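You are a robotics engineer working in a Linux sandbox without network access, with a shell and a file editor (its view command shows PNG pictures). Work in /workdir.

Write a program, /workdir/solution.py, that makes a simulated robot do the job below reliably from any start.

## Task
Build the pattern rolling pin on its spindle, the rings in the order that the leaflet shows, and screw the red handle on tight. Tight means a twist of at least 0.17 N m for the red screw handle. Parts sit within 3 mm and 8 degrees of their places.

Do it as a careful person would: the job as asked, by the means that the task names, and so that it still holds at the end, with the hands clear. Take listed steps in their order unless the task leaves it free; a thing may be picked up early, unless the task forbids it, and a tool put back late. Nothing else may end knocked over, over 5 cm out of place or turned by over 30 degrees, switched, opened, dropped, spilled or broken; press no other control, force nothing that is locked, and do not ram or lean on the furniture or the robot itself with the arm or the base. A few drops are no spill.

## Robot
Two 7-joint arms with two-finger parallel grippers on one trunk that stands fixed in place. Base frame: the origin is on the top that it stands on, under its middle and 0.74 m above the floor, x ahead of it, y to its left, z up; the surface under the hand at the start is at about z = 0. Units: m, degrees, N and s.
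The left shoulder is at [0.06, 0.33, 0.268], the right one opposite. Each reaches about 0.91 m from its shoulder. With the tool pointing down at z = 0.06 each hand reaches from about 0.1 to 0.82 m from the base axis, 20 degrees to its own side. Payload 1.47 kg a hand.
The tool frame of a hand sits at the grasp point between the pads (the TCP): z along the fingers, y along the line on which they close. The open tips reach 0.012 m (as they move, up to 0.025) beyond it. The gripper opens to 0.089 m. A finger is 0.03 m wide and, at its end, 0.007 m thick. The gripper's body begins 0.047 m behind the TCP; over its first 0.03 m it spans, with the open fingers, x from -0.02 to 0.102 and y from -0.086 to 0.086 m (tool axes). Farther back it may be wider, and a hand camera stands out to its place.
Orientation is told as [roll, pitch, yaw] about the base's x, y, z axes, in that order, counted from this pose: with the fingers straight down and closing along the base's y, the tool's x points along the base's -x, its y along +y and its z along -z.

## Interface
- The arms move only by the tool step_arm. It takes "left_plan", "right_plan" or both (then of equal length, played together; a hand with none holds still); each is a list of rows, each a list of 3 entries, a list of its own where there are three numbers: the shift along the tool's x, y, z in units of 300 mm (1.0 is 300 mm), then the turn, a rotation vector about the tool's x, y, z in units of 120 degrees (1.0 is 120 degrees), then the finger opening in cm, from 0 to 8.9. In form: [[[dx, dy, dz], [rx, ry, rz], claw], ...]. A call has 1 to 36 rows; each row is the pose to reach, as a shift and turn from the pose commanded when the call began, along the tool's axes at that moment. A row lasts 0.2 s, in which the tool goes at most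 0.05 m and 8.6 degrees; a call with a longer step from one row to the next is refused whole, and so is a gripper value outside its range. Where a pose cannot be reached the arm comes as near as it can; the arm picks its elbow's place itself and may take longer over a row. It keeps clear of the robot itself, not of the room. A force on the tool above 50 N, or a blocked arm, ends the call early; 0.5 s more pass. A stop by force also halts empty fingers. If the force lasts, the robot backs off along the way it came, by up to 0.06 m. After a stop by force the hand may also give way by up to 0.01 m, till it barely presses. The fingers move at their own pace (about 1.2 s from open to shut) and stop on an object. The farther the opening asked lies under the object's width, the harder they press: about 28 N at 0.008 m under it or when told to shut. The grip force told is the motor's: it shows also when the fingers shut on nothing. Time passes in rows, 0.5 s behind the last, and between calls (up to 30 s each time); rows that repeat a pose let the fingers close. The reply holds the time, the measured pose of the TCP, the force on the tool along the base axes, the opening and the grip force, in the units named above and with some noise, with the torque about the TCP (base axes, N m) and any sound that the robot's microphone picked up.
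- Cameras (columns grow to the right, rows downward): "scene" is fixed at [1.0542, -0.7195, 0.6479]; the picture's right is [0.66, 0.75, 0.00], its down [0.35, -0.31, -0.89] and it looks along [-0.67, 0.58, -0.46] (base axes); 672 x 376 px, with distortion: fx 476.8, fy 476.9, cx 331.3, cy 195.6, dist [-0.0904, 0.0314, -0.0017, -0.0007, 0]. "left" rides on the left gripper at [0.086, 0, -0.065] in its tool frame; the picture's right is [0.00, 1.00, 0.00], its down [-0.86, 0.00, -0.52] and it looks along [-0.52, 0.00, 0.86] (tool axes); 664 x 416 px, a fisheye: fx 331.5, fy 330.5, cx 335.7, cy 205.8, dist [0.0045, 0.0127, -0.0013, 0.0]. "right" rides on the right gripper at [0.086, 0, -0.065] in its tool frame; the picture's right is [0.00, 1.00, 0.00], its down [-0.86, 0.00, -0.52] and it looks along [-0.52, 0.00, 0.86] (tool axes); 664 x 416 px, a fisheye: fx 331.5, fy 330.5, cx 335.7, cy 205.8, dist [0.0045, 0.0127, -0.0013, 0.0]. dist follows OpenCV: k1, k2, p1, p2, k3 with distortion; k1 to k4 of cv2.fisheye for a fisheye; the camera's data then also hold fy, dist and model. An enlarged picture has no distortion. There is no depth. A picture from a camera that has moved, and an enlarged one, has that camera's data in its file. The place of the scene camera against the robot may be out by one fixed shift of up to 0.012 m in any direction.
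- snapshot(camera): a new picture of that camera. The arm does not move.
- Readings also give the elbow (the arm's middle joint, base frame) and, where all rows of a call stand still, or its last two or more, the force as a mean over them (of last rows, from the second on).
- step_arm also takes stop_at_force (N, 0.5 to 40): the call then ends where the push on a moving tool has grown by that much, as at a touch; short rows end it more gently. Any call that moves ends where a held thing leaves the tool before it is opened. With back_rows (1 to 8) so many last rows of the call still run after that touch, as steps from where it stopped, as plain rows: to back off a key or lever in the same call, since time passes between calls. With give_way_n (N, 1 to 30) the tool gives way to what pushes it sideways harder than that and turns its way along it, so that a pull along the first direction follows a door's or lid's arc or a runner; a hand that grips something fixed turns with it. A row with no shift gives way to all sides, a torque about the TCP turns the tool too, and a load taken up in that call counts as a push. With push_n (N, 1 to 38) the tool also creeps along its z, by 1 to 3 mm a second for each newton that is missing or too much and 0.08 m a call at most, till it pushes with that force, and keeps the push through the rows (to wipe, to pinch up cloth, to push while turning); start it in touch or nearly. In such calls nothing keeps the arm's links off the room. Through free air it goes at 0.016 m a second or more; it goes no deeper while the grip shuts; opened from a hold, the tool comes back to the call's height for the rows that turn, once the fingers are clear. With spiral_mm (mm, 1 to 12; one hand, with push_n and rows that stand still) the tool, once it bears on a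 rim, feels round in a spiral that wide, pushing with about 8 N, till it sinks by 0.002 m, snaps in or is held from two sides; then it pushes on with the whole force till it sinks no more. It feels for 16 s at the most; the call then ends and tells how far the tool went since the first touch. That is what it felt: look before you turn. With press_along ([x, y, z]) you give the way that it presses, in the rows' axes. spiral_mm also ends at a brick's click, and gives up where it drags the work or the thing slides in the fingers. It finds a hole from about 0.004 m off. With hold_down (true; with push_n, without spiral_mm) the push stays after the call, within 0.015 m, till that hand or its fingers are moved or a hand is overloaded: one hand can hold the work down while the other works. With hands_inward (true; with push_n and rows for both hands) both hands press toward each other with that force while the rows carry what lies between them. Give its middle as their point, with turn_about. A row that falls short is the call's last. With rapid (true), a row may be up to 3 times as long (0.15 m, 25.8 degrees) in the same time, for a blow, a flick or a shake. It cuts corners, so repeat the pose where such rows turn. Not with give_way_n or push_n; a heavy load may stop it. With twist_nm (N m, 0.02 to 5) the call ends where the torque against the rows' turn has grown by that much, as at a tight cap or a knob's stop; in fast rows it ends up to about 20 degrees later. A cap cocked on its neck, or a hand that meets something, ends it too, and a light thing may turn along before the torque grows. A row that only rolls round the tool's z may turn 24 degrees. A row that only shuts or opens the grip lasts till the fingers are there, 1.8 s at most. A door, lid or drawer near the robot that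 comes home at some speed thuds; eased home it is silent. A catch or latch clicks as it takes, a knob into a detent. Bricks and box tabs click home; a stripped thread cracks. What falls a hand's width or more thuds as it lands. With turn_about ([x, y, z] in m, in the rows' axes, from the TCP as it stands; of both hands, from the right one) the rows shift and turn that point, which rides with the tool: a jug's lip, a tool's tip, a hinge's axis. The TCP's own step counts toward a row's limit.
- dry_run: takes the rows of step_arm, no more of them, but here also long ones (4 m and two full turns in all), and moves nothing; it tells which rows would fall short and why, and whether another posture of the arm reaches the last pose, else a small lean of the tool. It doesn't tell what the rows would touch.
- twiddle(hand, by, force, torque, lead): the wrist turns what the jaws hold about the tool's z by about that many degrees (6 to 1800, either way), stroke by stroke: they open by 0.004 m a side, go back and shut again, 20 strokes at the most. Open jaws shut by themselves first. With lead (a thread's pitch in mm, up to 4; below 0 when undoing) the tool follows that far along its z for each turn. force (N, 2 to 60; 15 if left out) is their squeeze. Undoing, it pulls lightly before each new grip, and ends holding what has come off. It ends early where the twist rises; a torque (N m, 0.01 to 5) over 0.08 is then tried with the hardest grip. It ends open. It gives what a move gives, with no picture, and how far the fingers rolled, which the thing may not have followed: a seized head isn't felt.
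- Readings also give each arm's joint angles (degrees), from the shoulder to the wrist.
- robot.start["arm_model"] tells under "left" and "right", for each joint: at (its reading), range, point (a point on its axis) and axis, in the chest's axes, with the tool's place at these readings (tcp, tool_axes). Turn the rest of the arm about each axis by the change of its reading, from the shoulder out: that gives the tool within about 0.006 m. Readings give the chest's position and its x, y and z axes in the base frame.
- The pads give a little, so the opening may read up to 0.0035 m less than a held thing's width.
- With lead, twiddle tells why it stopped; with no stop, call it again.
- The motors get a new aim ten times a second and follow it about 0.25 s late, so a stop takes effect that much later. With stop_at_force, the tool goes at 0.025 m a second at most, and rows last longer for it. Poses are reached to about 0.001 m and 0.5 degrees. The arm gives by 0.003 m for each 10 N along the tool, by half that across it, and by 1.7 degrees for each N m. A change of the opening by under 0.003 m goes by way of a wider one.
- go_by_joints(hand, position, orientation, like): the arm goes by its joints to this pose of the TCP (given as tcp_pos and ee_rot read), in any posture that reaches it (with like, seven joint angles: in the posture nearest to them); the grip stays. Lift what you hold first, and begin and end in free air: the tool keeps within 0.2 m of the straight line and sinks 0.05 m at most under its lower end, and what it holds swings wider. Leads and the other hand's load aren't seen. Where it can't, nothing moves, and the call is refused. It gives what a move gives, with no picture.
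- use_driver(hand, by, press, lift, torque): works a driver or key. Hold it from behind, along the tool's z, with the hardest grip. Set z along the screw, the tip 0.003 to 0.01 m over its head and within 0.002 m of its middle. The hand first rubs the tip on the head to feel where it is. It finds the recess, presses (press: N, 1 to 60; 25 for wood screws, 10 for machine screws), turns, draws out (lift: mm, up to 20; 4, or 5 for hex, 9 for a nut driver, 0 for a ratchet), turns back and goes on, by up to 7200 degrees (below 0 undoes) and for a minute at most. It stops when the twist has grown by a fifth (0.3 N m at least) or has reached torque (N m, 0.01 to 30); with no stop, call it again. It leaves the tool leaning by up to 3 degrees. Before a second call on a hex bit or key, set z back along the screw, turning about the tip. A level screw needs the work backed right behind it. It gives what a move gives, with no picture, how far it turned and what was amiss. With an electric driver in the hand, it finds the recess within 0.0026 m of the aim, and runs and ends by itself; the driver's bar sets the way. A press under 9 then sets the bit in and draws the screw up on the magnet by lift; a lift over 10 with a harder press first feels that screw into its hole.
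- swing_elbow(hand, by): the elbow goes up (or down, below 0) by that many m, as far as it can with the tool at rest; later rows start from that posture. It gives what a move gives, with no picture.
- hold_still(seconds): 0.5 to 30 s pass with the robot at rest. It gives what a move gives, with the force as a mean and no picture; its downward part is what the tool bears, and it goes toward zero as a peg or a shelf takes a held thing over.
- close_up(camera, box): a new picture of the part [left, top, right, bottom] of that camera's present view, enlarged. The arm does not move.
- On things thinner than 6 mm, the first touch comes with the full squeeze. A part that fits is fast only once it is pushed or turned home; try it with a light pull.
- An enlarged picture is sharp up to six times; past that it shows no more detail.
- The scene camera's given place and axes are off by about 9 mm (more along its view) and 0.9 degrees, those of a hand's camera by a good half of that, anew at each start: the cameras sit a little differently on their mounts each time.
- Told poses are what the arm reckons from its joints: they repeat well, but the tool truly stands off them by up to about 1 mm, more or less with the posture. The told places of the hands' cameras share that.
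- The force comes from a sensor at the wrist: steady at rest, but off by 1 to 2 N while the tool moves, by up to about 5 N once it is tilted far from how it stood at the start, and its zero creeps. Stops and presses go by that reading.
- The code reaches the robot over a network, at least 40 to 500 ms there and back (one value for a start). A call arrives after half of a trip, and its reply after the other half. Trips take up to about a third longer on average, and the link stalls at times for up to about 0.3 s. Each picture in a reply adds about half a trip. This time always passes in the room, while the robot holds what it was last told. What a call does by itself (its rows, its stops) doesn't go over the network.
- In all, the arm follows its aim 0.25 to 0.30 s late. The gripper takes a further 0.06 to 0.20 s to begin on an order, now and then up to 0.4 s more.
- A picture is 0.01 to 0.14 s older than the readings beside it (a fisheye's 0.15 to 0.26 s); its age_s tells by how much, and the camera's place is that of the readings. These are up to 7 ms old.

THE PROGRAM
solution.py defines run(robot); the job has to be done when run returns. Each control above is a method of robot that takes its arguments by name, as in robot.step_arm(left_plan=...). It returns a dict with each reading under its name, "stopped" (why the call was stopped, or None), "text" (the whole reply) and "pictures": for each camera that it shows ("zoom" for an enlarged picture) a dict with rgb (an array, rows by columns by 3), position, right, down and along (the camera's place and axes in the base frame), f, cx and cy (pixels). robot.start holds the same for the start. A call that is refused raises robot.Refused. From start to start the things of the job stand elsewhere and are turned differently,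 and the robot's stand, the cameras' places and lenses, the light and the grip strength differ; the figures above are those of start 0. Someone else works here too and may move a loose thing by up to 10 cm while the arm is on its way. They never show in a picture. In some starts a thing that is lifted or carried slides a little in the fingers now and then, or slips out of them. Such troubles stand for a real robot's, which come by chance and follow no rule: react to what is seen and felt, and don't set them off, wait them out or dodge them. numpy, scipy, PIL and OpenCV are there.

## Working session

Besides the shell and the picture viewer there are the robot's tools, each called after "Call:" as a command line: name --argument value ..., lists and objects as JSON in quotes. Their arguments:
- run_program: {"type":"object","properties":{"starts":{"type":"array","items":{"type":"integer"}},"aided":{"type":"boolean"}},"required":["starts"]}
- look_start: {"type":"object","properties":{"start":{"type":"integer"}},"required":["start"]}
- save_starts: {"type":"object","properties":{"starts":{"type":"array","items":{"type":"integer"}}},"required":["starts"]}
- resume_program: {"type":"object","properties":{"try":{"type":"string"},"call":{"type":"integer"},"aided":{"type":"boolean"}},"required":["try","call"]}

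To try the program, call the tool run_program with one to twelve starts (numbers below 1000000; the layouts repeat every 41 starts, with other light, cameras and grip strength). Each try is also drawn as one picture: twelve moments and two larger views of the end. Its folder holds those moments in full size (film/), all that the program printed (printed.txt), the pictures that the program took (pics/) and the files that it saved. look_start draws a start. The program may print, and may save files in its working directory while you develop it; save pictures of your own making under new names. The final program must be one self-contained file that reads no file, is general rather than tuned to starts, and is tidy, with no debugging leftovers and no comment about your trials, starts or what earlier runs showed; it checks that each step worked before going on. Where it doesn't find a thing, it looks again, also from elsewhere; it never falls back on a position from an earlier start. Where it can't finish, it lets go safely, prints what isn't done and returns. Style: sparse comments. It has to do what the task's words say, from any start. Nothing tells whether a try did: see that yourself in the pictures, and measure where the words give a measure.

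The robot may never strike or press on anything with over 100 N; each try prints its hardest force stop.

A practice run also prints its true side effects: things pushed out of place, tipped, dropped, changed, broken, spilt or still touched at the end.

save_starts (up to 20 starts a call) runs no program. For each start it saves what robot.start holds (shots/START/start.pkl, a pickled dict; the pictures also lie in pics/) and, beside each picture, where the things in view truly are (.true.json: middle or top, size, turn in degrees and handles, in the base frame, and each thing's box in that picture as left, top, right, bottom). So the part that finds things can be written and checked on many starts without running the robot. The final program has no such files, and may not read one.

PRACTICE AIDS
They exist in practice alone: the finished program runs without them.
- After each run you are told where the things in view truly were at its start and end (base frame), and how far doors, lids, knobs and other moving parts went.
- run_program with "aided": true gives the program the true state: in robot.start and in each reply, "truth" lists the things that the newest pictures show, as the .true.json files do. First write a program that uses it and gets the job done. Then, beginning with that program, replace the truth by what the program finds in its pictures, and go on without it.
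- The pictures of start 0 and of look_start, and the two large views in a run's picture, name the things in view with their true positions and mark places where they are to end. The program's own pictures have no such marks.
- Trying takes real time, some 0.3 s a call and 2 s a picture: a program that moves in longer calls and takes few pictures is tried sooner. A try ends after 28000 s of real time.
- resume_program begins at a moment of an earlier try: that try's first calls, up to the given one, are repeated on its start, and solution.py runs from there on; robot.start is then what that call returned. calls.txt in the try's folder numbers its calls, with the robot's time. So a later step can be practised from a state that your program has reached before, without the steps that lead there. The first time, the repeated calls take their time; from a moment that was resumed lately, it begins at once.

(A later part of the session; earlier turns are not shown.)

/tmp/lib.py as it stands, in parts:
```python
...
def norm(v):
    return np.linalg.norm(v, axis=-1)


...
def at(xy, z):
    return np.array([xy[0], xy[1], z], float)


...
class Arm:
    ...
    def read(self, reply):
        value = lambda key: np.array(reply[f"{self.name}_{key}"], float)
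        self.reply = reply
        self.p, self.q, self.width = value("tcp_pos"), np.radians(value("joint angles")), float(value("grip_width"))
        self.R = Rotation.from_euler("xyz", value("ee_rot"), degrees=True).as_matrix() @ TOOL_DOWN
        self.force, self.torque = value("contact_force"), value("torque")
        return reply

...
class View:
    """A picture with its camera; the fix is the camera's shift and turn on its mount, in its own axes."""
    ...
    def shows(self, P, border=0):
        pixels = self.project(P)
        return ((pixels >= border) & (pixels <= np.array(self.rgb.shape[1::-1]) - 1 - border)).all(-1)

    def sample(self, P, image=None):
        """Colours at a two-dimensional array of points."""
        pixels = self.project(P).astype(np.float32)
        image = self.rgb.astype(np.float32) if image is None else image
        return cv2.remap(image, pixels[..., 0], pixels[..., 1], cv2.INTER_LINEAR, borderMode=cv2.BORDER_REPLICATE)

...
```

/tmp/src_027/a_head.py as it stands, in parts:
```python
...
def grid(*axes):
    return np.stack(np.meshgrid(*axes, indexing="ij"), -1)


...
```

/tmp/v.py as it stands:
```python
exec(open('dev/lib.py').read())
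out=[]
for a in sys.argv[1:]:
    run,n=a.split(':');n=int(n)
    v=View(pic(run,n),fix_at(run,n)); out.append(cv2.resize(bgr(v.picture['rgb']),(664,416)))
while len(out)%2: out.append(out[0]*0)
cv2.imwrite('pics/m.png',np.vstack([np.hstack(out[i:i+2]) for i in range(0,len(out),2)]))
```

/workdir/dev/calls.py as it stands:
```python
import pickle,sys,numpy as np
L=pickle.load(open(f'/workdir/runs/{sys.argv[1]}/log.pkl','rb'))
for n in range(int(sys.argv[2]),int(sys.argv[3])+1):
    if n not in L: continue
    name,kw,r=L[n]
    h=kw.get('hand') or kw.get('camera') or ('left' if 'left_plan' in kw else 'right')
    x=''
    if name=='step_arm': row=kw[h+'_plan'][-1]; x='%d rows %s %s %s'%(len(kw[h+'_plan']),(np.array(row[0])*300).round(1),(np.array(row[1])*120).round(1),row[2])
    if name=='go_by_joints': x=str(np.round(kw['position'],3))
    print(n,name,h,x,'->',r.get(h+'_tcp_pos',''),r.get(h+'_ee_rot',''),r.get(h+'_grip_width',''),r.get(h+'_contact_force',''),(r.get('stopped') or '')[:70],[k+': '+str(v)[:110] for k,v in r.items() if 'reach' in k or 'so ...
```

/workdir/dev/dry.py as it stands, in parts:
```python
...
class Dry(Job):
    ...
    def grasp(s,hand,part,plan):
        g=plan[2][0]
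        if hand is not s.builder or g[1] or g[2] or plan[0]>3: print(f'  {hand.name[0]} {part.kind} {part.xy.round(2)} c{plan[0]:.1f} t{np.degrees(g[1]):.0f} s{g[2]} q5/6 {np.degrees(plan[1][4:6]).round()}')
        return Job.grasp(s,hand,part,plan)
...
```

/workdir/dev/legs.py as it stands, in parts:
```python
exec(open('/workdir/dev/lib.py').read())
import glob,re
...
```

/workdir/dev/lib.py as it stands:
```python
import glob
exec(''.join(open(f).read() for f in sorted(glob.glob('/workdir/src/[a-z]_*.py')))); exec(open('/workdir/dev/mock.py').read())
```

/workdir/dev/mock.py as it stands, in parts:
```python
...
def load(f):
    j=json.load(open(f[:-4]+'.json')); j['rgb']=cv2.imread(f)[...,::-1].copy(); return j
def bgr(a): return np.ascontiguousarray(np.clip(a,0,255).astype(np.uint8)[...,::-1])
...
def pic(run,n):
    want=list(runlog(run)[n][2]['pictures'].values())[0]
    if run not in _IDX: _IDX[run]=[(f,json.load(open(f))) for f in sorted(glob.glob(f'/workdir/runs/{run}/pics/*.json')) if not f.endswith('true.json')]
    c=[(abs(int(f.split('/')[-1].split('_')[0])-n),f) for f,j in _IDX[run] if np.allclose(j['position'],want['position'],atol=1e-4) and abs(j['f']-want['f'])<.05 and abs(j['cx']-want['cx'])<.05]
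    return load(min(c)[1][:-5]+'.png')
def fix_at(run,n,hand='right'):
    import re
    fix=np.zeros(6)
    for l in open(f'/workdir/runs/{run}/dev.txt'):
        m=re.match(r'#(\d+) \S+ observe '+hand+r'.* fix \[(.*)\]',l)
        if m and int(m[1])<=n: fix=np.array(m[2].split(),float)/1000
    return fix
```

```bash
cd /workdir && sed -i 's/q5\/6 {np.degrees(plan\[1\]\[4:6\]).round()}/q {np.degrees(plan[1]).round()}/' dev/dry.py && python3 dev/dry.py 10 20 30 34 38; grep -E "GRASP|park" runs/030_start420/dev.txt | cut -c1-130 | sed -n 5,14p
```

```text
10 right [0.23 0.2 ]
  l spacer [0.39 0.35] c0.6 t0 s0.0 q [ -3. -12.   0. 156.   0.  36. 132.]
  l blue [0.28 0.4 ] c1.5 t0 s0.0 q [-15. -34.  -4. 174.  -4.  41. 111.]
  r spacer [0.01 0.09] c5.7 t30 s0.0 q [162.  81. -91. 102.  55. 105. 120.]
The spacer part: there is no free way for the right arm.
  r spacer [0.01 0.09] c3.3 t30 s0.0 q [  68.   23.   22.  113.    9.   71. -150.]
  calls 264 cpu 24
20 right [0.23 0.2 ]
  l disc [0.19 0.32] c2.4 t30 s0.0 q [ -4. -32.  23. 169.   3.  70. 159.]
  l spacer [0.17 0.51] c3.5 t0 s0.0 q [ 24. -23. -68. 153. 147. -42. 141.]
  l blue [0.32 0.46] c0.9 t0 s0.0 q [-26. -21.  -0. 165.  -0.  36.  84.]
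  l spacer [0.32 0.36] c1.1 t0 s0.0 q [ -6. -27.  -1. 169.  -1.  38.  90.]
  calls 298 cpu 21
30 right [0.23 0.15]
  r brown [0.12 0.23] c3.7 t50 s0.0 q [  85.   19.   -4.  127.  117.   26. -138.]
  r blue [0.27 0.38] c2.3 t15 s0.0 q [ 61.  57.  16.  58.  -2.  56. -51.]
  l spacer [0.47 0.32] c0.8 t0 s0.0 q [  3.   3.  -2. 140.   0.  37. 129.]
  calls 249 cpu 26
34 right [0.23 0.15]
  r red [ 0.11 -0.17] c3.6 t0 s0.0 q [132. -23. -46. 161. 153. -39. -96.]
  l spacer [0.1  0.43] c3.1 t50 s0.0 q [   7.  -31.  -80.  156.  -21.   85. -156.]
  r blue [0.2  0.34] c2.4 t15 s0.0 q [ 59.  48.  22.  75.  -3.  51. -60.]
  r spacer [0.09 0.02] c5.1 t30 s0.0 q [  49.   10.   26.  131.   16.   65. -150.]
  r disc [0.19 0.48] c4.0 t30 s0.0 q [ 72.  66.  17.  50. -13.  36.  -9.]
  calls 297 cpu 18
38 right [0.18 0.05]
  r spacer [ 0.09 -0.01] c5.6 t30 s0.0 q [  78.   -9.   -9.  155.   40.   47. -129.]
  r red [ 0.05 -0.17] c4.3 t0 s0.0 q [ 151.  -23.  -43.  162.  155.  -39. -111.]
  r brown [ 0.2  -0.23] c3.5 t0 s0.0 q [  97.  -22.  -48.  159.  154.  -39. -105.]
  calls 236 cpu 17
#54 74s park left [ 58. -25.   1.  70.   1.  90. 140.]
#67 97s park left [151. -25.   4.  70.   3. 120. 136.]
#74 110s GRASP right green [0.424 0.078] cost 1.3 [330.   0.] 0.0 [  50.   25.   -2.  109.    1.   46. -102.]
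#86 133s park left [137. -25.   1.  70.   1. 120. 135.]
#95 148s GRASP right spacer [0.2394 0.0435] cost 0.4 [340.   0.] 0.0 [ 64.   3.  -0. 139.   0.  37. -96.]
#108 170s park left [ 55. -23. -44.  70.   3. 120. 132.]
#117 184s GRASP right yellow [0.4072 0.2281] cost 1.4 [322.   0.] 0.0 [ 58.  46.   1.  74.  -0.  60. -84.]
#137 215s GRASP right spacer [0.2847 0.3196] cost 2.3 [300.   0.] 0.0 [ 70.  54.   2.  60.  -1.  66. -48.]
#155 244s GRASP right red [-0.01  0.19] cost 1.6 [300.   0.] 0.0 [ 66.  25.  34. 114. -19.  46.  -9.]
#159 252s park left [136. -25.   2.  70.   1. 120. 131.]
```

Call:
run_program --starts '[2070,2101,2166,2174,2216,2260,2302,2344,2387,2432,2476,2522]' --aided false

```text
start 2070: the program ran to its end; ended at 747 s after 404 calls; force stops 0; side effects: none; picture: runs/032_start2070/film.png
truly, at the start (base frame, m): green leaf ring middle [0.427, 0.187, 0.009], turned -34.0 degrees; white spacer middle [0.171, 0.51, 0.005], turned -83.0 degrees; yellow dot ring middle [0.25, -0.097, 0.009], turned 36.0 degrees; white spacer middle [0.334, 0.154, 0.005], turned -91.0 degrees; red diamond ring middle [0.382, -0.006, 0.009], turned -147.0 degrees; white spacer middle [0.32, 0.359, 0.005], turned -94.0 degrees; blue stripe ring middle [0.314, 0.455, 0.009], turned 40.0 degrees; white spacer middle [0.136, 0.081, 0.005], turned -136.0 degrees; brown cross ring middle [0.397, 0.3, 0.009], turned 22.0 degrees; wooden end disc middle [0.191, 0.323, 0.005], turned -142.0 degrees; red screw handle middle [0.105, -0.053, 0.028], turned 47.0 degrees; pin leaflet middle [0.625, 0.048, 0.133], turned -101.0 degrees; square spindle middle [0.23, 0.2, 0.123], turned -90.0 degrees
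truly, at the end (base frame, m): green leaf ring middle [0.23, 0.2, 0.086], turned -1.0 degrees; yellow dot ring middle [0.23, 0.2, 0.114], turned 89.0 degrees; red diamond ring middle [0.23, 0.2, 0.142], turned -177.0 degrees; white spacer middle [0.23, 0.2, 0.184], turned 88.0 degrees; blue stripe ring middle [0.23, 0.2, 0.17], turned 87.0 degrees; brown cross ring middle [0.23, 0.2, 0.198], turned -1.0 degrees; wooden end disc middle [0.23, 0.2, 0.212], turned 179.0 degrees; red screw handle middle [0.23, 0.2, 0.244], turned 57.0 degrees
The leaflet's order: green, spacer, yellow, spacer, red, spacer, blue, spacer, brown, disc, handle
The rolling pin is built and its handle is tight.

start 2101: the program ran to its end; ended at 694 s after 366 calls; force stops 0; side effects: none; picture: runs/032_start2101/film.png
truly, at the start (base frame, m): green leaf ring middle [0.425, 0.079, 0.009], turned -100.0 degrees; white spacer middle [0.391, 0.347, 0.005], turned -54.0 degrees; yellow dot ring middle [0.407, 0.229, 0.009], turned -167.0 degrees; white spacer middle [0.011, 0.09, 0.005], turned 26.0 degrees; red diamond ring middle [0.109, 0.184, 0.009], turned 74.0 degrees; white spacer middle [0.284, 0.32, 0.005], turned 30.0 degrees; blue stripe ring middle [0.284, 0.405, 0.009], turned -133.0 degrees; white spacer middle [0.239, 0.043, 0.005], turned 103.0 degrees; brown cross ring middle [0.224, -0.107, 0.009], turned -133.0 degrees; wooden end disc middle [0.103, 0.097, 0.005], turned 116.0 degrees; red screw handle middle [0.45, 0.0, 0.028], turned -57.0 degrees; square spindle middle [0.23, 0.2, 0.123], turned -90.0 degrees; pin leaflet middle [0.605, -0.052, 0.133], turned -83.0 degrees
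truly, at the end (base frame, m): green leaf ring middle [0.23, 0.2, 0.086], turned -90.0 degrees; white spacer middle [0.23, 0.2, 0.184], turned -91.0 degrees; yellow dot ring middle [0.23, 0.2, 0.114], turned -180.0 degrees; red diamond ring middle [0.23, 0.2, 0.142], turned 88.0 degrees; blue stripe ring middle [0.23, 0.2, 0.17], turned -90.0 degrees; brown cross ring middle [0.23, 0.2, 0.198], turned -91.0 degrees; wooden end disc middle [0.23, 0.2, 0.212], turned 89.0 degrees; red screw handle middle [0.23, 0.2, 0.244], turned -49.0 degrees
The leaflet's order: green, spacer, yellow, spacer, red, spacer, blue, spacer, brown, disc, handle
The rolling pin is built and its handle is tight.

start 2166: the program ran to its end; ended at 830 s after 475 calls; force stops 0; side effects: none; picture: runs/032_start2166/film.png
truly, at the start (base frame, m): green leaf ring middle [0.087, 0.116, 0.009], turned 160.0 degrees; white spacer middle [0.096, 0.426, 0.005], turned -152.0 degrees; yellow dot ring middle [0.411, -0.066, 0.009], turned -61.0 degrees; white spacer middle [0.414, 0.283, 0.005], turned -152.0 degrees; red diamond ring middle [0.109, -0.172, 0.009], turned 126.0 degrees; white spacer middle [0.321, 0.107, 0.005], turned -16.0 degrees; blue stripe ring middle [0.204, 0.345, 0.009], turned 115.0 degrees; white spacer middle [0.089, 0.024, 0.005], turned 105.0 degrees; brown cross ring middle [0.304, 0.015, 0.009], turned 38.0 degrees; wooden end disc middle [0.187, 0.479, 0.005], turned -78.0 degrees; red screw handle middle [0.228, 0.02, 0.028], turned 66.0 degrees; pin leaflet middle [0.603, -0.019, 0.133], turned -100.0 degrees; square spindle middle [0.23, 0.15, 0.123], turned -90.0 degrees
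truly, at the end (base frame, m): green leaf ring middle [0.23, 0.15, 0.086], turned 178.0 degrees; yellow dot ring middle [0.23, 0.15, 0.114], turned 2.0 degrees; red diamond ring middle [0.23, 0.15, 0.142], turned -90.0 degrees; blue stripe ring middle [0.23, 0.15, 0.17], turned 90.0 degrees; brown cross ring middle [0.304, 0.015, 0.009], turned 38.0 degrees; wooden end disc middle [0.187, 0.479, 0.005], turned -78.0 degrees; red screw handle middle [0.228, 0.02, 0.028], turned 66.0 degrees
The leaflet's order: green, spacer, yellow, spacer, red, spacer, blue, spacer, brown, disc, handle
The spacer part: the fingers did not get it.
Not done: no spacer part is to be seen where a hand can get at it. Not fitted: brown, spacer, disc, handle.

start 2174: the program ran to its end; ended at 548 s after 281 calls; force stops 0; side effects: none; picture: runs/032_start2174/film.png
truly, at the start (base frame, m): green leaf ring middle [0.413, -0.168, 0.009], turned 37.0 degrees; white spacer middle [0.331, -0.227, 0.005], turned -48.0 degrees; yellow dot ring middle [0.51, -0.199, 0.009], turned 80.0 degrees; white spacer middle [0.827, -0.153, 0.005], turned 83.0 degrees; red diamond ring middle [0.748, -0.078, 0.009], turned 162.0 degrees; white spacer middle [0.502, 0.135, 0.005], turned -45.0 degrees; blue stripe ring middle [0.213, 0.09, 0.009], turned 17.0 degrees; white spacer middle [0.429, 0.066, 0.005], turned -178.0 degrees; brown cross ring middle [0.336, 0.11, 0.009], turned 77.0 degrees; wooden end disc middle [0.265, -0.05, 0.005], turned 133.0 degrees; red screw handle middle [0.628, -0.255, 0.028], turned -114.0 degrees; square spindle middle [0.5, -0.07, 0.123], turned 0.0 degrees
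truly, at the end (base frame, m): green leaf ring middle [0.5, -0.07, 0.086], turned 90.0 degrees; white spacer middle [0.5, -0.071, 0.1], turned -1.0 degrees; yellow dot ring middle [0.5, -0.071, 0.114], turned 92.0 degrees; white spacer middle [0.5, -0.071, 0.184], turned 179.0 degrees; red diamond ring middle [0.5, -0.071, 0.142], turned -177.0 degrees; white spacer middle [0.5, -0.071, 0.156], turned -91.0 degrees; blue stripe ring middle [0.5, -0.071, 0.17], turned -1.0 degrees; white spacer middle [0.5, -0.07, 0.128], turned -177.0 degrees; brown cross ring middle [0.5, -0.071, 0.198], turned 88.0 degrees; wooden end disc middle [0.5, -0.07, 0.212], turned 89.0 degrees; red screw handle middle [0.5, -0.07, 0.244], turned -144.0 degrees
The leaflet's order: green, spacer, yellow, spacer, red, spacer, blue, spacer, brown, disc, handle
The rolling pin is built and its handle is tight.

start 2216: the program ran to its end; ended at 584 s after 287 calls; force stops 0; side effects: none; picture: runs/032_start2216/film.png
truly, at the start (base frame, m): green leaf ring middle [0.444, 0.084, 0.009], turned 76.0 degrees; white spacer middle [0.119, -0.135, 0.005], turned -148.0 degrees; yellow dot ring middle [0.553, 0.078, 0.009], turned 136.0 degrees; white spacer middle [0.519, -0.13, 0.005], turned -59.0 degrees; red diamond ring middle [0.458, -0.207, 0.009], turned -93.0 degrees; white spacer middle [0.362, -0.198, 0.005], turned -90.0 degrees; blue stripe ring middle [0.216, -0.039, 0.009], turned 59.0 degrees; white spacer middle [0.594, -0.203, 0.005], turned -2.0 degrees; brown cross ring middle [0.316, 0.076, 0.009], turned -175.0 degrees; wooden end disc middle [0.487, -0.021, 0.005], turned 80.0 degrees; red screw handle middle [0.692, -0.242, 0.028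], turned -43.0 degrees; square spindle middle [0.4, -0.07, 0.123], turned 0.0 degrees; pin leaflet middle [0.588, 0.324, 0.133], turned -2.0 degrees
truly, at the end (base frame, m): green leaf ring middle [0.4, -0.07, 0.086], turned 90.0 degrees; white spacer middle [0.4, -0.071, 0.184], turned 90.0 degrees; yellow dot ring middle [0.4, -0.071, 0.114], turned 90.0 degrees; white spacer middle [0.4, -0.071, 0.128], turned 0.0 degrees; red diamond ring middle [0.4, -0.071, 0.142], turned -90.0 degrees; white spacer middle [0.4, -0.071, 0.1], turned -90.0 degrees; blue stripe ring middle [0.4, -0.07, 0.17], turned -3.0 degrees; white spacer middle [0.4, -0.071, 0.156], turned 0.0 degrees; brown cross ring middle [0.4, -0.071, 0.198], turned 179.0 degrees; wooden end disc middle [0.4, -0.07, 0.212], turned 89.0 degrees; red screw handle middle [0.4, -0.071, 0.244], turned -40.0 degrees
The leaflet's order: green, spacer, yellow, spacer, red, spacer, blue, spacer, brown, disc, handle
The rolling pin is built and its handle is tight.

start 2260: the program ran to its end; ended at 534 s after 263 calls; force stops 0; side effects: none; picture: runs/032_start2260/film.png
truly, at the start (base frame, m): green leaf ring middle [0.193, -0.102, 0.009], turned 156.0 degrees; white spacer middle [0.509, -0.046, 0.005], turned 174.0 degrees; yellow dot ring middle [0.641, -0.159, 0.009], turned 104.0 degrees; white spacer middle [0.347, 0.056, 0.005], turned 97.0 degrees; red diamond ring middle [0.587, 0.099, 0.009], turned -53.0 degrees; white spacer middle [0.337, -0.154, 0.005], turned -119.0 degrees; blue stripe ring middle [0.488, 0.057, 0.009], turned -3.0 degrees; white spacer middle [0.696, -0.074, 0.005], turned -40.0 degrees; brown cross ring middle [0.439, 0.156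, 0.009], turned -132.0 degrees; wooden end disc middle [0.115, 0.016, 0.005], turned -178.0 degrees; red screw handle middle [0.544, -0.146, 0.028], turned -10.0 degrees; square spindle middle [0.4, -0.07, 0.123], turned 0.0 degrees; pin leaflet middle [0.572, 0.336, 0.133], turned 2.0 degrees
truly, at the end (base frame, m): green leaf ring middle [0.4, -0.07, 0.086], turned 179.0 degrees; white spacer middle [0.4, -0.07, 0.156], turned 179.0 degrees; yellow dot ring middle [0.4, -0.07, 0.114], turned 92.0 degrees; white spacer middle [0.4, -0.07, 0.1], turned 92.0 degrees; red diamond ring middle [0.4, -0.07, 0.142], turned -88.0 degrees; white spacer middle [0.4, -0.07, 0.128], turned -88.0 degrees; blue stripe ring middle [0.4, -0.07, 0.17], turned -1.0 degrees; white spacer middle [0.4, -0.07, 0.184], turned -2.0 degrees; brown cross ring middle [0.4, -0.07, 0.198], turned -91.0 degrees; wooden end disc middle [0.4, -0.07, 0.212], turned 180.0 degrees; red screw handle middle [0.4, -0.07, 0.244], turned -28.0 degrees; pin leaflet middle [0.572, 0.336, 0.133], turned 2.0 degrees
The leaflet's order: green, spacer, yellow, spacer, red, spacer, blue, spacer, brown, disc, handle
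The rolling pin is built and its handle is tight.

start 2302: the program ran to its end; ended at 566 s after 282 calls; force stops 0; side effects: none; picture: runs/032_start2302/film.png
truly, at the start (base frame, m): green leaf ring middle [0.21, -0.081, 0.009], turned 77.0 degrees; white spacer middle [0.463, 0.055, 0.005], turned -50.0 degrees; yellow dot ring middle [0.652, -0.025, 0.009], turned 130.0 degrees; white spacer middle [0.856, -0.139, 0.005], turned -60.0 degrees; red diamond ring middle [0.458, 0.159, 0.009], turned -86.0 degrees; white spacer middle [0.37, -0.195, 0.005], turned -126.0 degrees; blue stripe ring middle [0.45, -0.169, 0.009], turned -119.0 degrees; white spacer middle [0.75, -0.025, 0.005], turned -3.0 degrees; brown cross ring middle [0.304, 0.103, 0.009], turned -6.0 degrees; wooden end disc middle [0.37, 0.021, 0.005], turned -154.0 degrees; red screw handle middle [0.601, -0.139, 0.028], turned -100.0 degrees; square spindle middle [0.5, -0.07, 0.123], turned 0.0 degrees
truly, at the end (base frame, m): green leaf ring middle [0.5, -0.07, 0.086], turned 89.0 degrees; white spacer middle [0.5, -0.07, 0.128], turned -92.0 degrees; yellow dot ring middle [0.5, -0.071, 0.114], turned 88.0 degrees; white spacer middle [0.5, -0.07, 0.184], turned -93.0 degrees; red diamond ring middle [0.5, -0.071, 0.142], turned -91.0 degrees; white spacer middle [0.5, -0.07, 0.1], turned -91.0 degrees; blue stripe ring middle [0.5, -0.07, 0.17], turned -91.0 degrees; white spacer middle [0.5, -0.07, 0.156], turned 0.0 degrees; brown cross ring middle [0.5, -0.071, 0.198], turned -3.0 degrees; wooden end disc middle [0.5, -0.07, 0.212], turned 177.0 degrees; red screw handle middle [0.5, -0.07, 0.244], turned -129.0 degrees
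The leaflet's order: green, spacer, yellow, spacer, red, spacer, blue, spacer, brown, disc, handle
The rolling pin is built and its handle is tight.

start 2344: the program ran to its end; ended at 689 s after 308 calls; force stops 0; side effects: none; picture: runs/032_start2344/film.png
truly, at the start (base frame, m): green leaf ring middle [0.258, 0.084, 0.009], turned 110.0 degrees; white spacer middle [0.395, -0.017, 0.005], turned -153.0 degrees; yellow dot ring middle [0.579, -0.144, 0.009], turned -52.0 degrees; white spacer middle [0.825, 0.102, 0.005], turned 169.0 degrees; red diamond ring middle [0.847, -0.072, 0.009], turned 28.0 degrees; white spacer middle [0.61, 0.078, 0.005], turned 3.0 degrees; blue stripe ring middle [0.316, -0.11, 0.009], turned -177.0 degrees; white spacer middle [0.361, 0.115, 0.005], turned -120.0 degrees; brown cross ring middle [0.701, 0.071, 0.009], turned 112.0 degrees; wooden end disc middle [0.538, 0.042, 0.005], turned -105.0 degrees; red screw handle middle [0.601, -0.029, 0.028], turned -157.0 degrees; square spindle middle [0.5, -0.07, 0.123], turned 0.0 degrees
truly, at the end (base frame, m): green leaf ring middle [0.5, -0.07, 0.086], turned 89.0 degrees; yellow dot ring middle [0.5, -0.07, 0.114], turned -1.0 degrees; white spacer middle [0.5, -0.07, 0.184], turned 88.0 degrees; red diamond ring middle [0.5, -0.07, 0.142], turned 90.0 degrees; blue stripe ring middle [0.5, -0.07, 0.17], turned 177.0 degrees; brown cross ring middle [0.5, -0.07, 0.198], turned 178.0 degrees; wooden end disc middle [0.5, -0.07, 0.212], turned 178.0 degrees; red screw handle middle [0.5, -0.07, 0.244], turned 150.0 degrees
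The leaflet's order: green, spacer, yellow, spacer, red, spacer, blue, spacer, brown, disc, handle
The rolling pin is built and its handle is tight.

start 2387: the program ran to its end; ended at 568 s after 291 calls; force stops 0; side effects: none; picture: runs/032_start2387/film.png
truly, at the start (base frame, m): green leaf ring middle [0.217, -0.046, 0.009], turned -2.0 degrees; white spacer middle [0.292, -0.14, 0.005], turned -176.0 degrees; yellow dot ring middle [0.75, 0.015, 0.009], turned 118.0 degrees; white spacer middle [0.618, -0.095, 0.005], turned 148.0 degrees; red diamond ring middle [0.531, -0.07, 0.009], turned -98.0 degrees; white spacer middle [0.234, 0.04, 0.005], turned -162.0 degrees; blue stripe ring middle [0.554, 0.086, 0.009], turned 104.0 degrees; white spacer middle [0.461, 0.148, 0.005], turned -5.0 degrees; brown cross ring middle [0.365, 0.087, 0.009], turned 22.0 degrees; wooden end disc middle [0.479, -0.189, 0.005], turned 6.0 degrees; red screw handle middle [0.458, 0.076, 0.028], turned 105.0 degrees; square spindle middle [0.4, -0.07, 0.123], turned 0.0 degrees; pin leaflet middle [0.561, 0.318, 0.133], turned -7.0 degrees
truly, at the end (base frame, m): green leaf ring middle [0.4, -0.07, 0.086], turned -1.0 degrees; white spacer middle [0.4, -0.07, 0.128], turned 180.0 degrees; yellow dot ring middle [0.4, -0.07, 0.114], turned 90.0 degrees; white spacer middle [0.4, -0.07, 0.156], turned 180.0 degrees; red diamond ring middle [0.4, -0.07, 0.142], turned -90.0 degrees; white spacer middle [0.4, -0.07, 0.1], turned 180.0 degrees; blue stripe ring middle [0.4, -0.07, 0.17], turned 87.0 degrees; white spacer middle [0.4, -0.07, 0.184], turned -1.0 degrees; brown cross ring middle [0.4, -0.07, 0.198], turned -1.0 degrees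; wooden end disc middle [0.4, -0.07, 0.212], turned -2.0 degrees; red screw handle middle [0.4, -0.07, 0.244], turned 61.0 degrees
The leaflet's order: green, spacer, yellow, spacer, red, spacer, blue, spacer, brown, disc, handle
The spacer part: the fingers did not get it.
The rolling pin is built and its handle is tight.

start 2432: the program ran to its end; ended at 620 s after 301 calls; force stops 0; side effects: none; picture: runs/032_start2432/film.png
truly, at the start (base frame, m): green leaf ring middle [0.298, -0.065, 0.009], turned -81.0 degrees; white spacer middle [0.311, 0.093, 0.005], turned -14.0 degrees; yellow dot ring middle [0.632, -0.048, 0.009], turned -110.0 degrees; white spacer middle [0.649, -0.127, 0.005], turned -48.0 degrees; red diamond ring middle [0.685, 0.066, 0.009], turned -118.0 degrees; white spacer middle [0.4, -0.165, 0.005], turned 121.0 degrees; blue stripe ring middle [0.204, -0.187, 0.009], turned 42.0 degrees; white spacer middle [0.568, -0.15, 0.005], turned -176.0 degrees; brown cross ring middle [0.431, 0.073, 0.009], turned -16.0 degrees; wooden end disc middle [0.804, -0.096, 0.005], turned -103.0 degrees; red screw handle middle [0.616, 0.117, 0.028], turned -165.0 degrees; square spindle middle [0.5, -0.07, 0.123], turned 0.0 degrees; pin leaflet middle [0.684, 0.305, 0.133], turned -10.0 degrees
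truly, at the end (base frame, m): green leaf ring middle [0.501, -0.07, 0.086], turned -93.0 degrees; white spacer middle [0.5, -0.07, 0.128], turned -4.0 degrees; yellow dot ring middle [0.5, -0.07, 0.114], turned -94.0 degrees; white spacer middle [0.5, -0.07, 0.156], turned -1.0 degrees; red diamond ring middle [0.5, -0.07, 0.142], turned 178.0 degrees; white spacer middle [0.5, -0.07, 0.1], turned 176.0 degrees; blue stripe ring middle [0.5, -0.07, 0.17], turned -90.0 degrees; white spacer middle [0.501, -0.07, 0.184], turned 179.0 degrees; brown cross ring middle [0.5, -0.07, 0.198], turned -2.0 degrees; wooden end disc middle [0.5, -0.07, 0.212], turned -1.0 degrees; red screw handle middle [0.5, -0.07, 0.244], turned 152.0 degrees
The leaflet's order: green, spacer, yellow, spacer, red, spacer, blue, spacer, brown, disc, handle
The blue part: it is no longer where it was.
The rolling pin is built and its handle is tight.

start 2476: the program ran to its end; ended at 587 s after 277 calls; force stops 0; side effects: none; picture: runs/032_start2476/film.png
truly, at the start (base frame, m): green leaf ring middle [0.595, 0.055, 0.009], turned 26.0 degrees; white spacer middle [0.158, 0.024, 0.005], turned 8.0 degrees; yellow dot ring middle [0.354, 0.049, 0.009], turned 125.0 degrees; white spacer middle [0.519, 0.039, 0.005], turned -168.0 degrees; red diamond ring middle [0.454, -0.228, 0.009], turned 151.0 degrees; white spacer middle [0.284, -0.294, 0.005], turned 150.0 degrees; blue stripe ring middle [0.261, 0.118, 0.009], turned 93.0 degrees; white spacer middle [0.72, -0.123, 0.005], turned -176.0 degrees; brown cross ring middle [0.234, -0.096, 0.009], turned 83.0 degrees; wooden end disc middle [0.594, -0.114, 0.005], turned 120.0 degrees; red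 screw handle middle [0.468, -0.16, 0.028], turned 74.0 degrees; square spindle middle [0.4, -0.07, 0.123], turned 0.0 degrees
truly, at the end (base frame, m): green leaf ring middle [0.4, -0.07, 0.086], turned -1.0 degrees; white spacer middle [0.4, -0.07, 0.1], turned -1.0 degrees; yellow dot ring middle [0.4, -0.07, 0.114], turned 89.0 degrees; white spacer middle [0.4, -0.07, 0.128], turned 179.0 degrees; red diamond ring middle [0.4, -0.071, 0.142], turned -179.0 degrees; white spacer middle [0.4, -0.07, 0.156], turned 180.0 degrees; blue stripe ring middle [0.4, -0.071, 0.17], turned 90.0 degrees; white spacer middle [0.4, -0.071, 0.184], turned 180.0 degrees; brown cross ring middle [0.4, -0.07, 0.198], turned 89.0 degrees; wooden end disc middle [0.4, -0.07, 0.212], turned 179.0 degrees; red screw handle middle [0.4, -0.07, 0.244], turned 63.0 degrees
The leaflet's order: green, spacer, yellow, spacer, red, spacer, blue, spacer, brown, disc, handle
The green part: it is no longer where it was.
The rolling pin is built and its handle is tight.

start 2522: the program ran to its end; ended at 630 s after 322 calls; force stops 0; side effects: none; picture: runs/032_start2522/film.png
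truly, at the start (base frame, m): green leaf ring middle [0.362, -0.181, 0.009], turned -179.0 degrees; white spacer middle [0.241, -0.147, 0.005], turned -109.0 degrees; yellow dot ring middle [0.736, -0.08, 0.009], turned 68.0 degrees; white spacer middle [0.712, -0.001, 0.005], turned -123.0 degrees; red diamond ring middle [0.309, 0.045, 0.009], turned 87.0 degrees; white spacer middle [0.39, 0.066, 0.005], turned -4.0 degrees; blue stripe ring middle [0.2, -0.053, 0.009], turned 28.0 degrees; white spacer middle [0.562, 0.084, 0.005], turned -7.0 degrees; brown cross ring middle [0.557, -0.134, 0.009], turned 93.0 degrees; wooden end disc middle [0.465, 0.032, 0.005], turned -148.0 degrees; red screw handle middle [0.502, -0.052, 0.028], turned -133.0 degrees; square spindle middle [0.4, -0.07, 0.123], turned 0.0 degrees
truly, at the end (base frame, m): green leaf ring middle [0.4, -0.07, 0.086], turned 179.0 degrees; white spacer middle [0.4, -0.07, 0.1], turned -91.0 degrees; yellow dot ring middle [0.4, -0.07, 0.114], turned 89.0 degrees; white spacer middle [0.4, -0.07, 0.184], turned -91.0 degrees; red diamond ring middle [0.4, -0.07, 0.142], turned 89.0 degrees; white spacer middle [0.4, -0.07, 0.128], turned -1.0 degrees; blue stripe ring middle [0.4, -0.07, 0.17], turned -2.0 degrees; white spacer middle [0.401, -0.07, 0.156], turned 0.0 degrees; brown cross ring middle [0.4, -0.07, 0.198], turned 89.0 degrees; wooden end disc middle [0.4, -0.07, 0.212], turned -180.0 degrees; red screw handle middle [0.4, -0.07, 0.244], turned -38.0 degrees
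The leaflet's order: green, spacer, yellow, spacer, red, spacer, blue, spacer, brown, disc, handle
The handle: the right arm falls short.
The handle: the right arm falls short.
The rolling pin is built and its handle is tight.
```

```bash
cd /workdir; grep -v -E "step_arm|hold |lowered" runs/032_start2166/dev.txt | cut -c1-135 | sed -n '8,200p' | sed 's/worst 0.0  fix.*//' ; echo; grep -B2 -A3 "TROUBLE" runs/032_start2522/dev.txt | cut -c1-170
```

```text
#35 49s observe right [0.25 0.19 0.31] seen 8 known 11 
#36 49s spindle [0.2298 0.1496] 89.7 right (array([1.    , 0.0028, 0.    ]), np.float64(0.775056099402114))
#40 54s order ['green', 'spacer', 'yellow', 'spacer', 'red', 'spacer', 'blue', 'spacer', 'brown', 'disc', 'handle']
#40 54s GRASP right green [0.0876 0.1164] cost 0.7 [222.   0.] 0.0 [ 81.   9.   5. 133.  -1.  39.  45.]
#46 65s observe right [0.09 0.12 0.08] seen 1 known 11 
#59 90s stack green ('0.0752', '')
#59 90s GRASP right spacer [0.3203 0.1058] cost 1.1 [204.   0.] 0.0 [ 57.  18.   2. 119.  -1.  43.  36.]
#64 98s observe right [0.32 0.11 0.09] seen 3 known 10 
#77 123s stack spacer ('0.0955', '')
#77 123s GRASP right yellow [ 0.4102 -0.0663] cost 0.6 [218.   0.] 0.0 [ 47.   8. -10. 134.   2.  38.  -3.]
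#82 130s observe right [ 0.41 -0.07  0.08] seen 2 known 9 
#95 156s stack yellow ('0.1045', '')
#95 156s GRASP right spacer [0.4136 0.2821] cost 2.0 [270.   0.] 0.0 [ 61.  61.  -1.  47.   1.  72. -30.]
#101 164s observe right [0.41 0.28 0.09] seen 1 known 8 
#115 192s stack spacer ('0.1233', '')
#115 192s GRASP right red [ 0.1094 -0.173 ] cost 3.7 [207.   0.] 0.0 [133. -24. -46. 161. 152. -40. -96.]
#127 209s observe right [ 0.11 -0.17  0.08] seen 2 known 7 
#147 244s stack red ('0.1327', '')
#147 244s GRASP right spacer [0.0894 0.023 ] cost 5.2 [34. 30.] 0.0 [  51.    9.   24.  131.   17.   64. -150.]
#152 252s observe right [0.09 0.02 0.09] seen 0 known 6 
#155 259s grasp TROUBLE the fingers did not get it
#157 262s GRASP left spacer [0.0959 0.4261] cost 2.8 [68. 50.] 0.0 [   7.  -31.  -80.  156.  -21.   85. -156.]
#160 269s park right [  20.  -25.  -45.  100.   -0.  120. -150.]
#168 279s observe left [0.1  0.44 0.09] seen 2 known 5 
#190 318s set down [0.1  0.16]
#190 318s GRASP right spacer [0.1  0.16] cost 0.8 [410.   0.] 0.0 [  83.   16.    2.  123.   -1.   42. -144.]
#203 337s park left [  60.  -25.  -45.   70.    0.  120. -154.]
#209 346s observe right [0.1  0.16 0.09] seen 1 known 5 
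#222 372s stack spacer ('0.1508', '')
#222 372s GRASP right blue [0.2045 0.344 ] cost 2.4 [316.  15.] 0.0 [ 58.  49.  23.  76.  -5.  51. -60.]
#228 382s observe right [0.21 0.34 0.09] seen 2 known 4 
#237 401s set down [0.27 0.3 ]
#237 401s GRASP right blue [0.27 0.3 ] cost 1.5 [330.   0.] 0.0 [ 71.  47.   1.  72.  -1.  61. -78.]
#241 405s observe right [0.27 0.3  0.08] seen 1 known 4 
#255 430s stack blue ('0.1607', '')
#259 435s observe right [0.18 0.1  0.46] seen 2 known 3 
#262 441s observe right [0.34 0.   0.46] seen 3 known 3 
#266 447s observe right [ 0.1  -0.1   0.46] seen 3 known 3 
#270 454s observe right [ 0.42 -0.2   0.46] seen 2 known 3 
#274 463s park left [ -37.  -26.  -45.   70.   -2.  120. -152.]
#278 467s observe right [0.34 0.2  0.46] seen 3 known 3 
#283 477s observe right [ 0.34 -0.5   0.46] seen 0 known 3 
#285 481s park right [ -21.  -25.    0.  100.    0.  120. -123.]
#289 489s observe left [0.34 0.5  0.46] seen 2 known 3 
#292 494s observe left [0.5  0.5  0.46] seen 2 known 3 
#299 505s observe left [0.1  0.5  0.46] seen 1 known 3 
#303 514s park left [-41. -25. -45.  70.   0. 120.  72.]
#308 520s observe right [0.26 0.   0.46] seen 3 known 3 
#312 528s observe right [0.1  0.1  0.46] seen 2 known 3 
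#316 536s observe right [0.26 0.2  0.46] seen 2 known 3 
#320 546s observe right [ 0.34 -0.3   0.46] seen 2 known 3 
#324 558s park left [ 57. -25.   1.  70.   2.  90.  71.]
#331 568s observe right [0.18 0.3  0.36] seen 2 known 3 
#333 574s park left [ 38. -25.   1.  70.   1.  90.  70.]
#338 581s observe right [ 0.1  -0.1   0.46] seen 3 known 3 
#340 587s park right [  39.  -24.  -45.  100.    0.  120. -106.]
#344 594s observe left [0.34 0.5  0.46] seen 2 known 3 
#347 600s observe left [0.5  0.4  0.46] seen 3 known 3 
#354 612s observe left [0.1  0.5  0.46] seen 1 known 3 
#358 622s park left [-41. -25. -45.  70.   0. 120.  72.]
#362 628s observe right [0.26 0.1  0.46] seen 3 known 3 
#366 639s park left [ 55. -23. -44.  70.   2. 120.  70.]
#371 644s observe right [0.1  0.2  0.46] seen 2 known 3 
#375 651s observe right [ 0.1  -0.    0.46] seen 2 known 3 
#380 660s observe right [ 0.58 -0.1   0.46] seen 2 known 3 
#383 669s park left [ 58. -25.   1.  70.   1.  90.  69.]
#388 676s observe right [0.18 0.3  0.36] seen 2 known 3 
#391 684s park left [ 38. -24. -45.  70.   1. 120.  68.]
#394 687s observe right [0.42 0.1  0.46] seen 3 known 3 
#397 696s park right [ 19. -25.   0.  70.   1.  90.  52.]
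#401 700s observe left [0.34 0.5  0.46] seen 2 known 3 
#404 706s park right [ 61. -25. -45.  70.  -0. 120.  52.]
#411 716s observe left [ 0.1  -0.2   0.46] seen 1 known 3 
#418 728s observe left [0.18 0.5  0.46] seen 1 known 3 
#421 736s park left [ -1. -25.   0.  70.   0.  90. 107.]
#426 739s observe right [0.18 0.1  0.46] seen 3 known 3 
#429 747s observe right [0.34 0.1  0.46] seen 3 known 3 
#435 754s observe right [ 0.5  -0.    0.46] seen 2 known 3 
#439 764s park left [ 74. -23. -43.  70.   2. 120. 104.]
#444 771s observe right [0.1  0.2  0.36] seen 0 known 3 
#449 779s observe right [ 0.1  -0.1   0.46] seen 3 known 3 
#452 787s park left [ 20. -25.  -0.  70.  -0.  90. 104.]
#456 794s observe right [0.26 0.3  0.36] seen 3 known 3 
#460 802s park right [ 41. -25. -45.  70.  -1. 120.  45.]
#464 808s observe left [0.34 0.5  0.46] seen 2 known 3 
#471 819s observe left [ 0.26 -0.1   0.46] seen 3 known 3 
#475 829s observe left [0.5  0.5  0.46] seen 2 known 3 
#475 829s cpu 112

#264 390s observe right [ 0.5  -0.05  0.11] seen 1 known 1 worst 0.0  fix [  6.4  -0.3   3.1 -10.7   4.3   2.3]
#272 403s hold handle moved [-2.2 -0.3 -2.2] [-0.   0.9  0. ] 
#273 404s lower_on_tip TROUBLE the right arm falls short
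#279 413s    step_arm {'stopped': "stopped in row 6 (right hand): the force on the tool changed by as much as was asked; the commanded pose now lies on the row's line, as
#281 416s set down [0.4  0.06]
#293 431s stack handle None
```

```bash
cd /workdir && python3 dev/calls.py 032_start2166 152 157; python3 /tmp/v.py 032_start2166:152 032_start2166:259 032_start2166:266 032_start2166:375 032_start2166:312 032_start2166:471; python3 dev/calls.py 032_start2522 268 275; grep -E "GRASP.*handle|hold handle|TROUBLE" runs/032_start2522/dev.txt | cut -c1-150
```

```text
152 snapshot right  ->      
153 step_arm right 1 rows [0. 0. 0.] [ 0. -0. -0.] 5.4 -> [0.0909, 0.0246, 0.0904] [-0.2, 30.2, 34.3] 0.0544 [0.2, 0.2, 0.5]  
154 step_arm right 6 rows [-30.   0.  52.] [0. 0. 0.] 5.4 -> [0.0908, 0.024, 0.0307] [-0.3, 30.2, 34.3] 0.0544 [0.2, 0.3, 0.6]  
155 step_arm right 2 rows [0. 0. 0.] [0. 0. 0.] 2.4 -> [0.0908, 0.0241, 0.0308] [-0.2, 30.2, 34.3] 0.0243 [0.4, 0.6, 0.4]  
156 step_arm right 2 rows [0. 0. 0.] [0. 0. 0.] 4.23 -> [0.0908, 0.0241, 0.0308] [-0.2, 30.2, 34.3] 0.0422 [0.4, 0.4, 0.4]  
157 step_arm right 2 rows [ 27.3   0.  -47.4] [0. 0. 0.] 4.23 -> [0.0903, 0.0236, 0.0853] [-0.1, 29.9, 34.3] 0.0422 [0.6, 0.4, 0.3]  
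268 step_arm right 3 rows [  0.   0. -60.] [0. 0. 0.] 1.2 -> [0.5033, -0.0517, 0.1066] [0.0, -0.2, 138.2] 0.024 [-0.9, -0.6, -0.7]  
269 go_by_joints right [ 0.503 -0.052  0.256] -> [0.5034, -0.0517, 0.2568] [-0.1, -0.2, 138.2] 0.024 [-0.8, -0.4, -0.5]  
270 go_by_joints right [ 0.401 -0.069  0.308] -> [0.4011, -0.0697, 0.3076] [-0.2, -0.2, -180.0] 0.024 [-1.0, -0.3, -0.6]  
271 step_arm right 1 rows [0. 0. 0.] [0. 0. 0.] 1.2 -> [0.4012, -0.0694, 0.3074] [-0.1, -0.2, 180.0] 0.024 [-1.1, -0.4, -0.4]  
272 close_up right  ->      
273 step_arm right 1 rows [ 2.5  0.4 25.2] [ 0.  -0.9 -0. ] 1.2 -> [0.4044, -0.0697, 0.2895] [-0.3, -0.6, -179.9] 0.024 [-1.1, -1.0, 10.2]  
274 step_arm right 2 rows [ -0.4  -0.2 -33.5] [0. 0. 0.] 1.2 -> [0.4036, -0.0701, 0.3161] [-0.1, -1.0, -179.9] 0.024 [-0.8, -0.6, -0.6]  
275 step_arm right 1 rows [-0.1 -0.  -6.9] [0. 0. 0.] 1.2 -> [0.4037, -0.0699, 0.323] [-0.1, -0.9, -179.9] 0.024 [-1.2, -0.5, -0.9]  
#259 384s GRASP right handle [ 0.5033 -0.0517] cost 1.2 [139.   0.] 0.0 [ 37.  19.  -5. 114.   2.  47.  72.]
#272 403s hold handle moved [-2.2 -0.3 -2.2] [-0.   0.9  0. ] 
#273 404s lower_on_tip TROUBLE the right arm falls short
#293 431s GRASP right handle [0.4  0.06] cost 1.0 [150.   0.] 0.0 [ 52.  18.  -3. 116.   1.  47.  78.]
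#306 447s hold handle moved [-0.7 -0.2  0.3] [ 0. -0.  0.] 
```

View /workdir/pics/m.png

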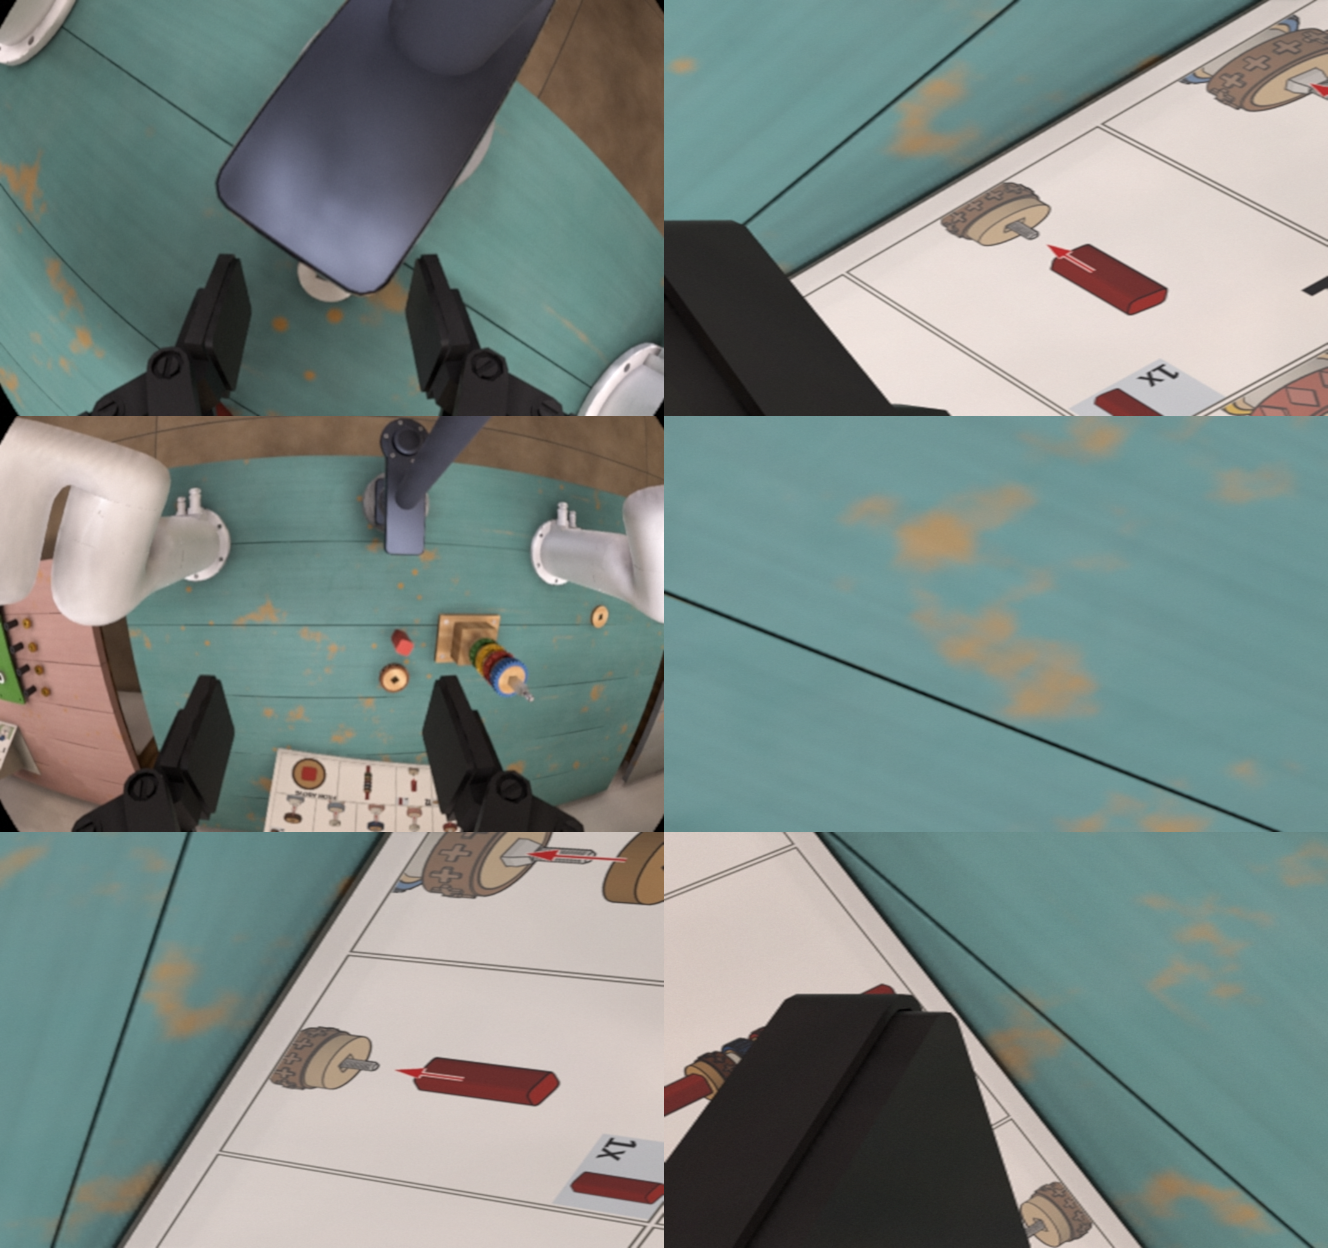

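```bash
cd /workdir && python3 - <<'E'
exec(open('dev/lib.py').read())
L=pickle.load(open('runs/032_start2166/log.pkl','rb'))
out=[]
for n in L:
    if n>152 and L[n][0]=='snapshot':
        v=View(pic('032_start2166',n),fix_at('032_start2166',n))
        if v.shows(at((0.05,0.02),0)) and norm(v.eye-at((0.05,0.02),0))<0.72:
            P=grid(np.arange(0.2,-0.14,-0.0014),np.arange(0.17,-0.17,-0.0014),[0.005])[:,:,0]
            im=bgr(v.sample(P).clip(0,255).astype(np.uint8)).copy(); cv2.putText(im,'%d %s'%(n,v.eye.round(2)),(2,12),0,.4,(0,255,255)); out.append(im)
print(len(out)); out=out[:20]
while len(out)%5: out.append(out[0]*0)
cv2.imwrite('pics/m.png',np.vstack([np.hstack(out[i:i+5]) for i in range(0,len(out),5)]))
E
```

```text
22
```

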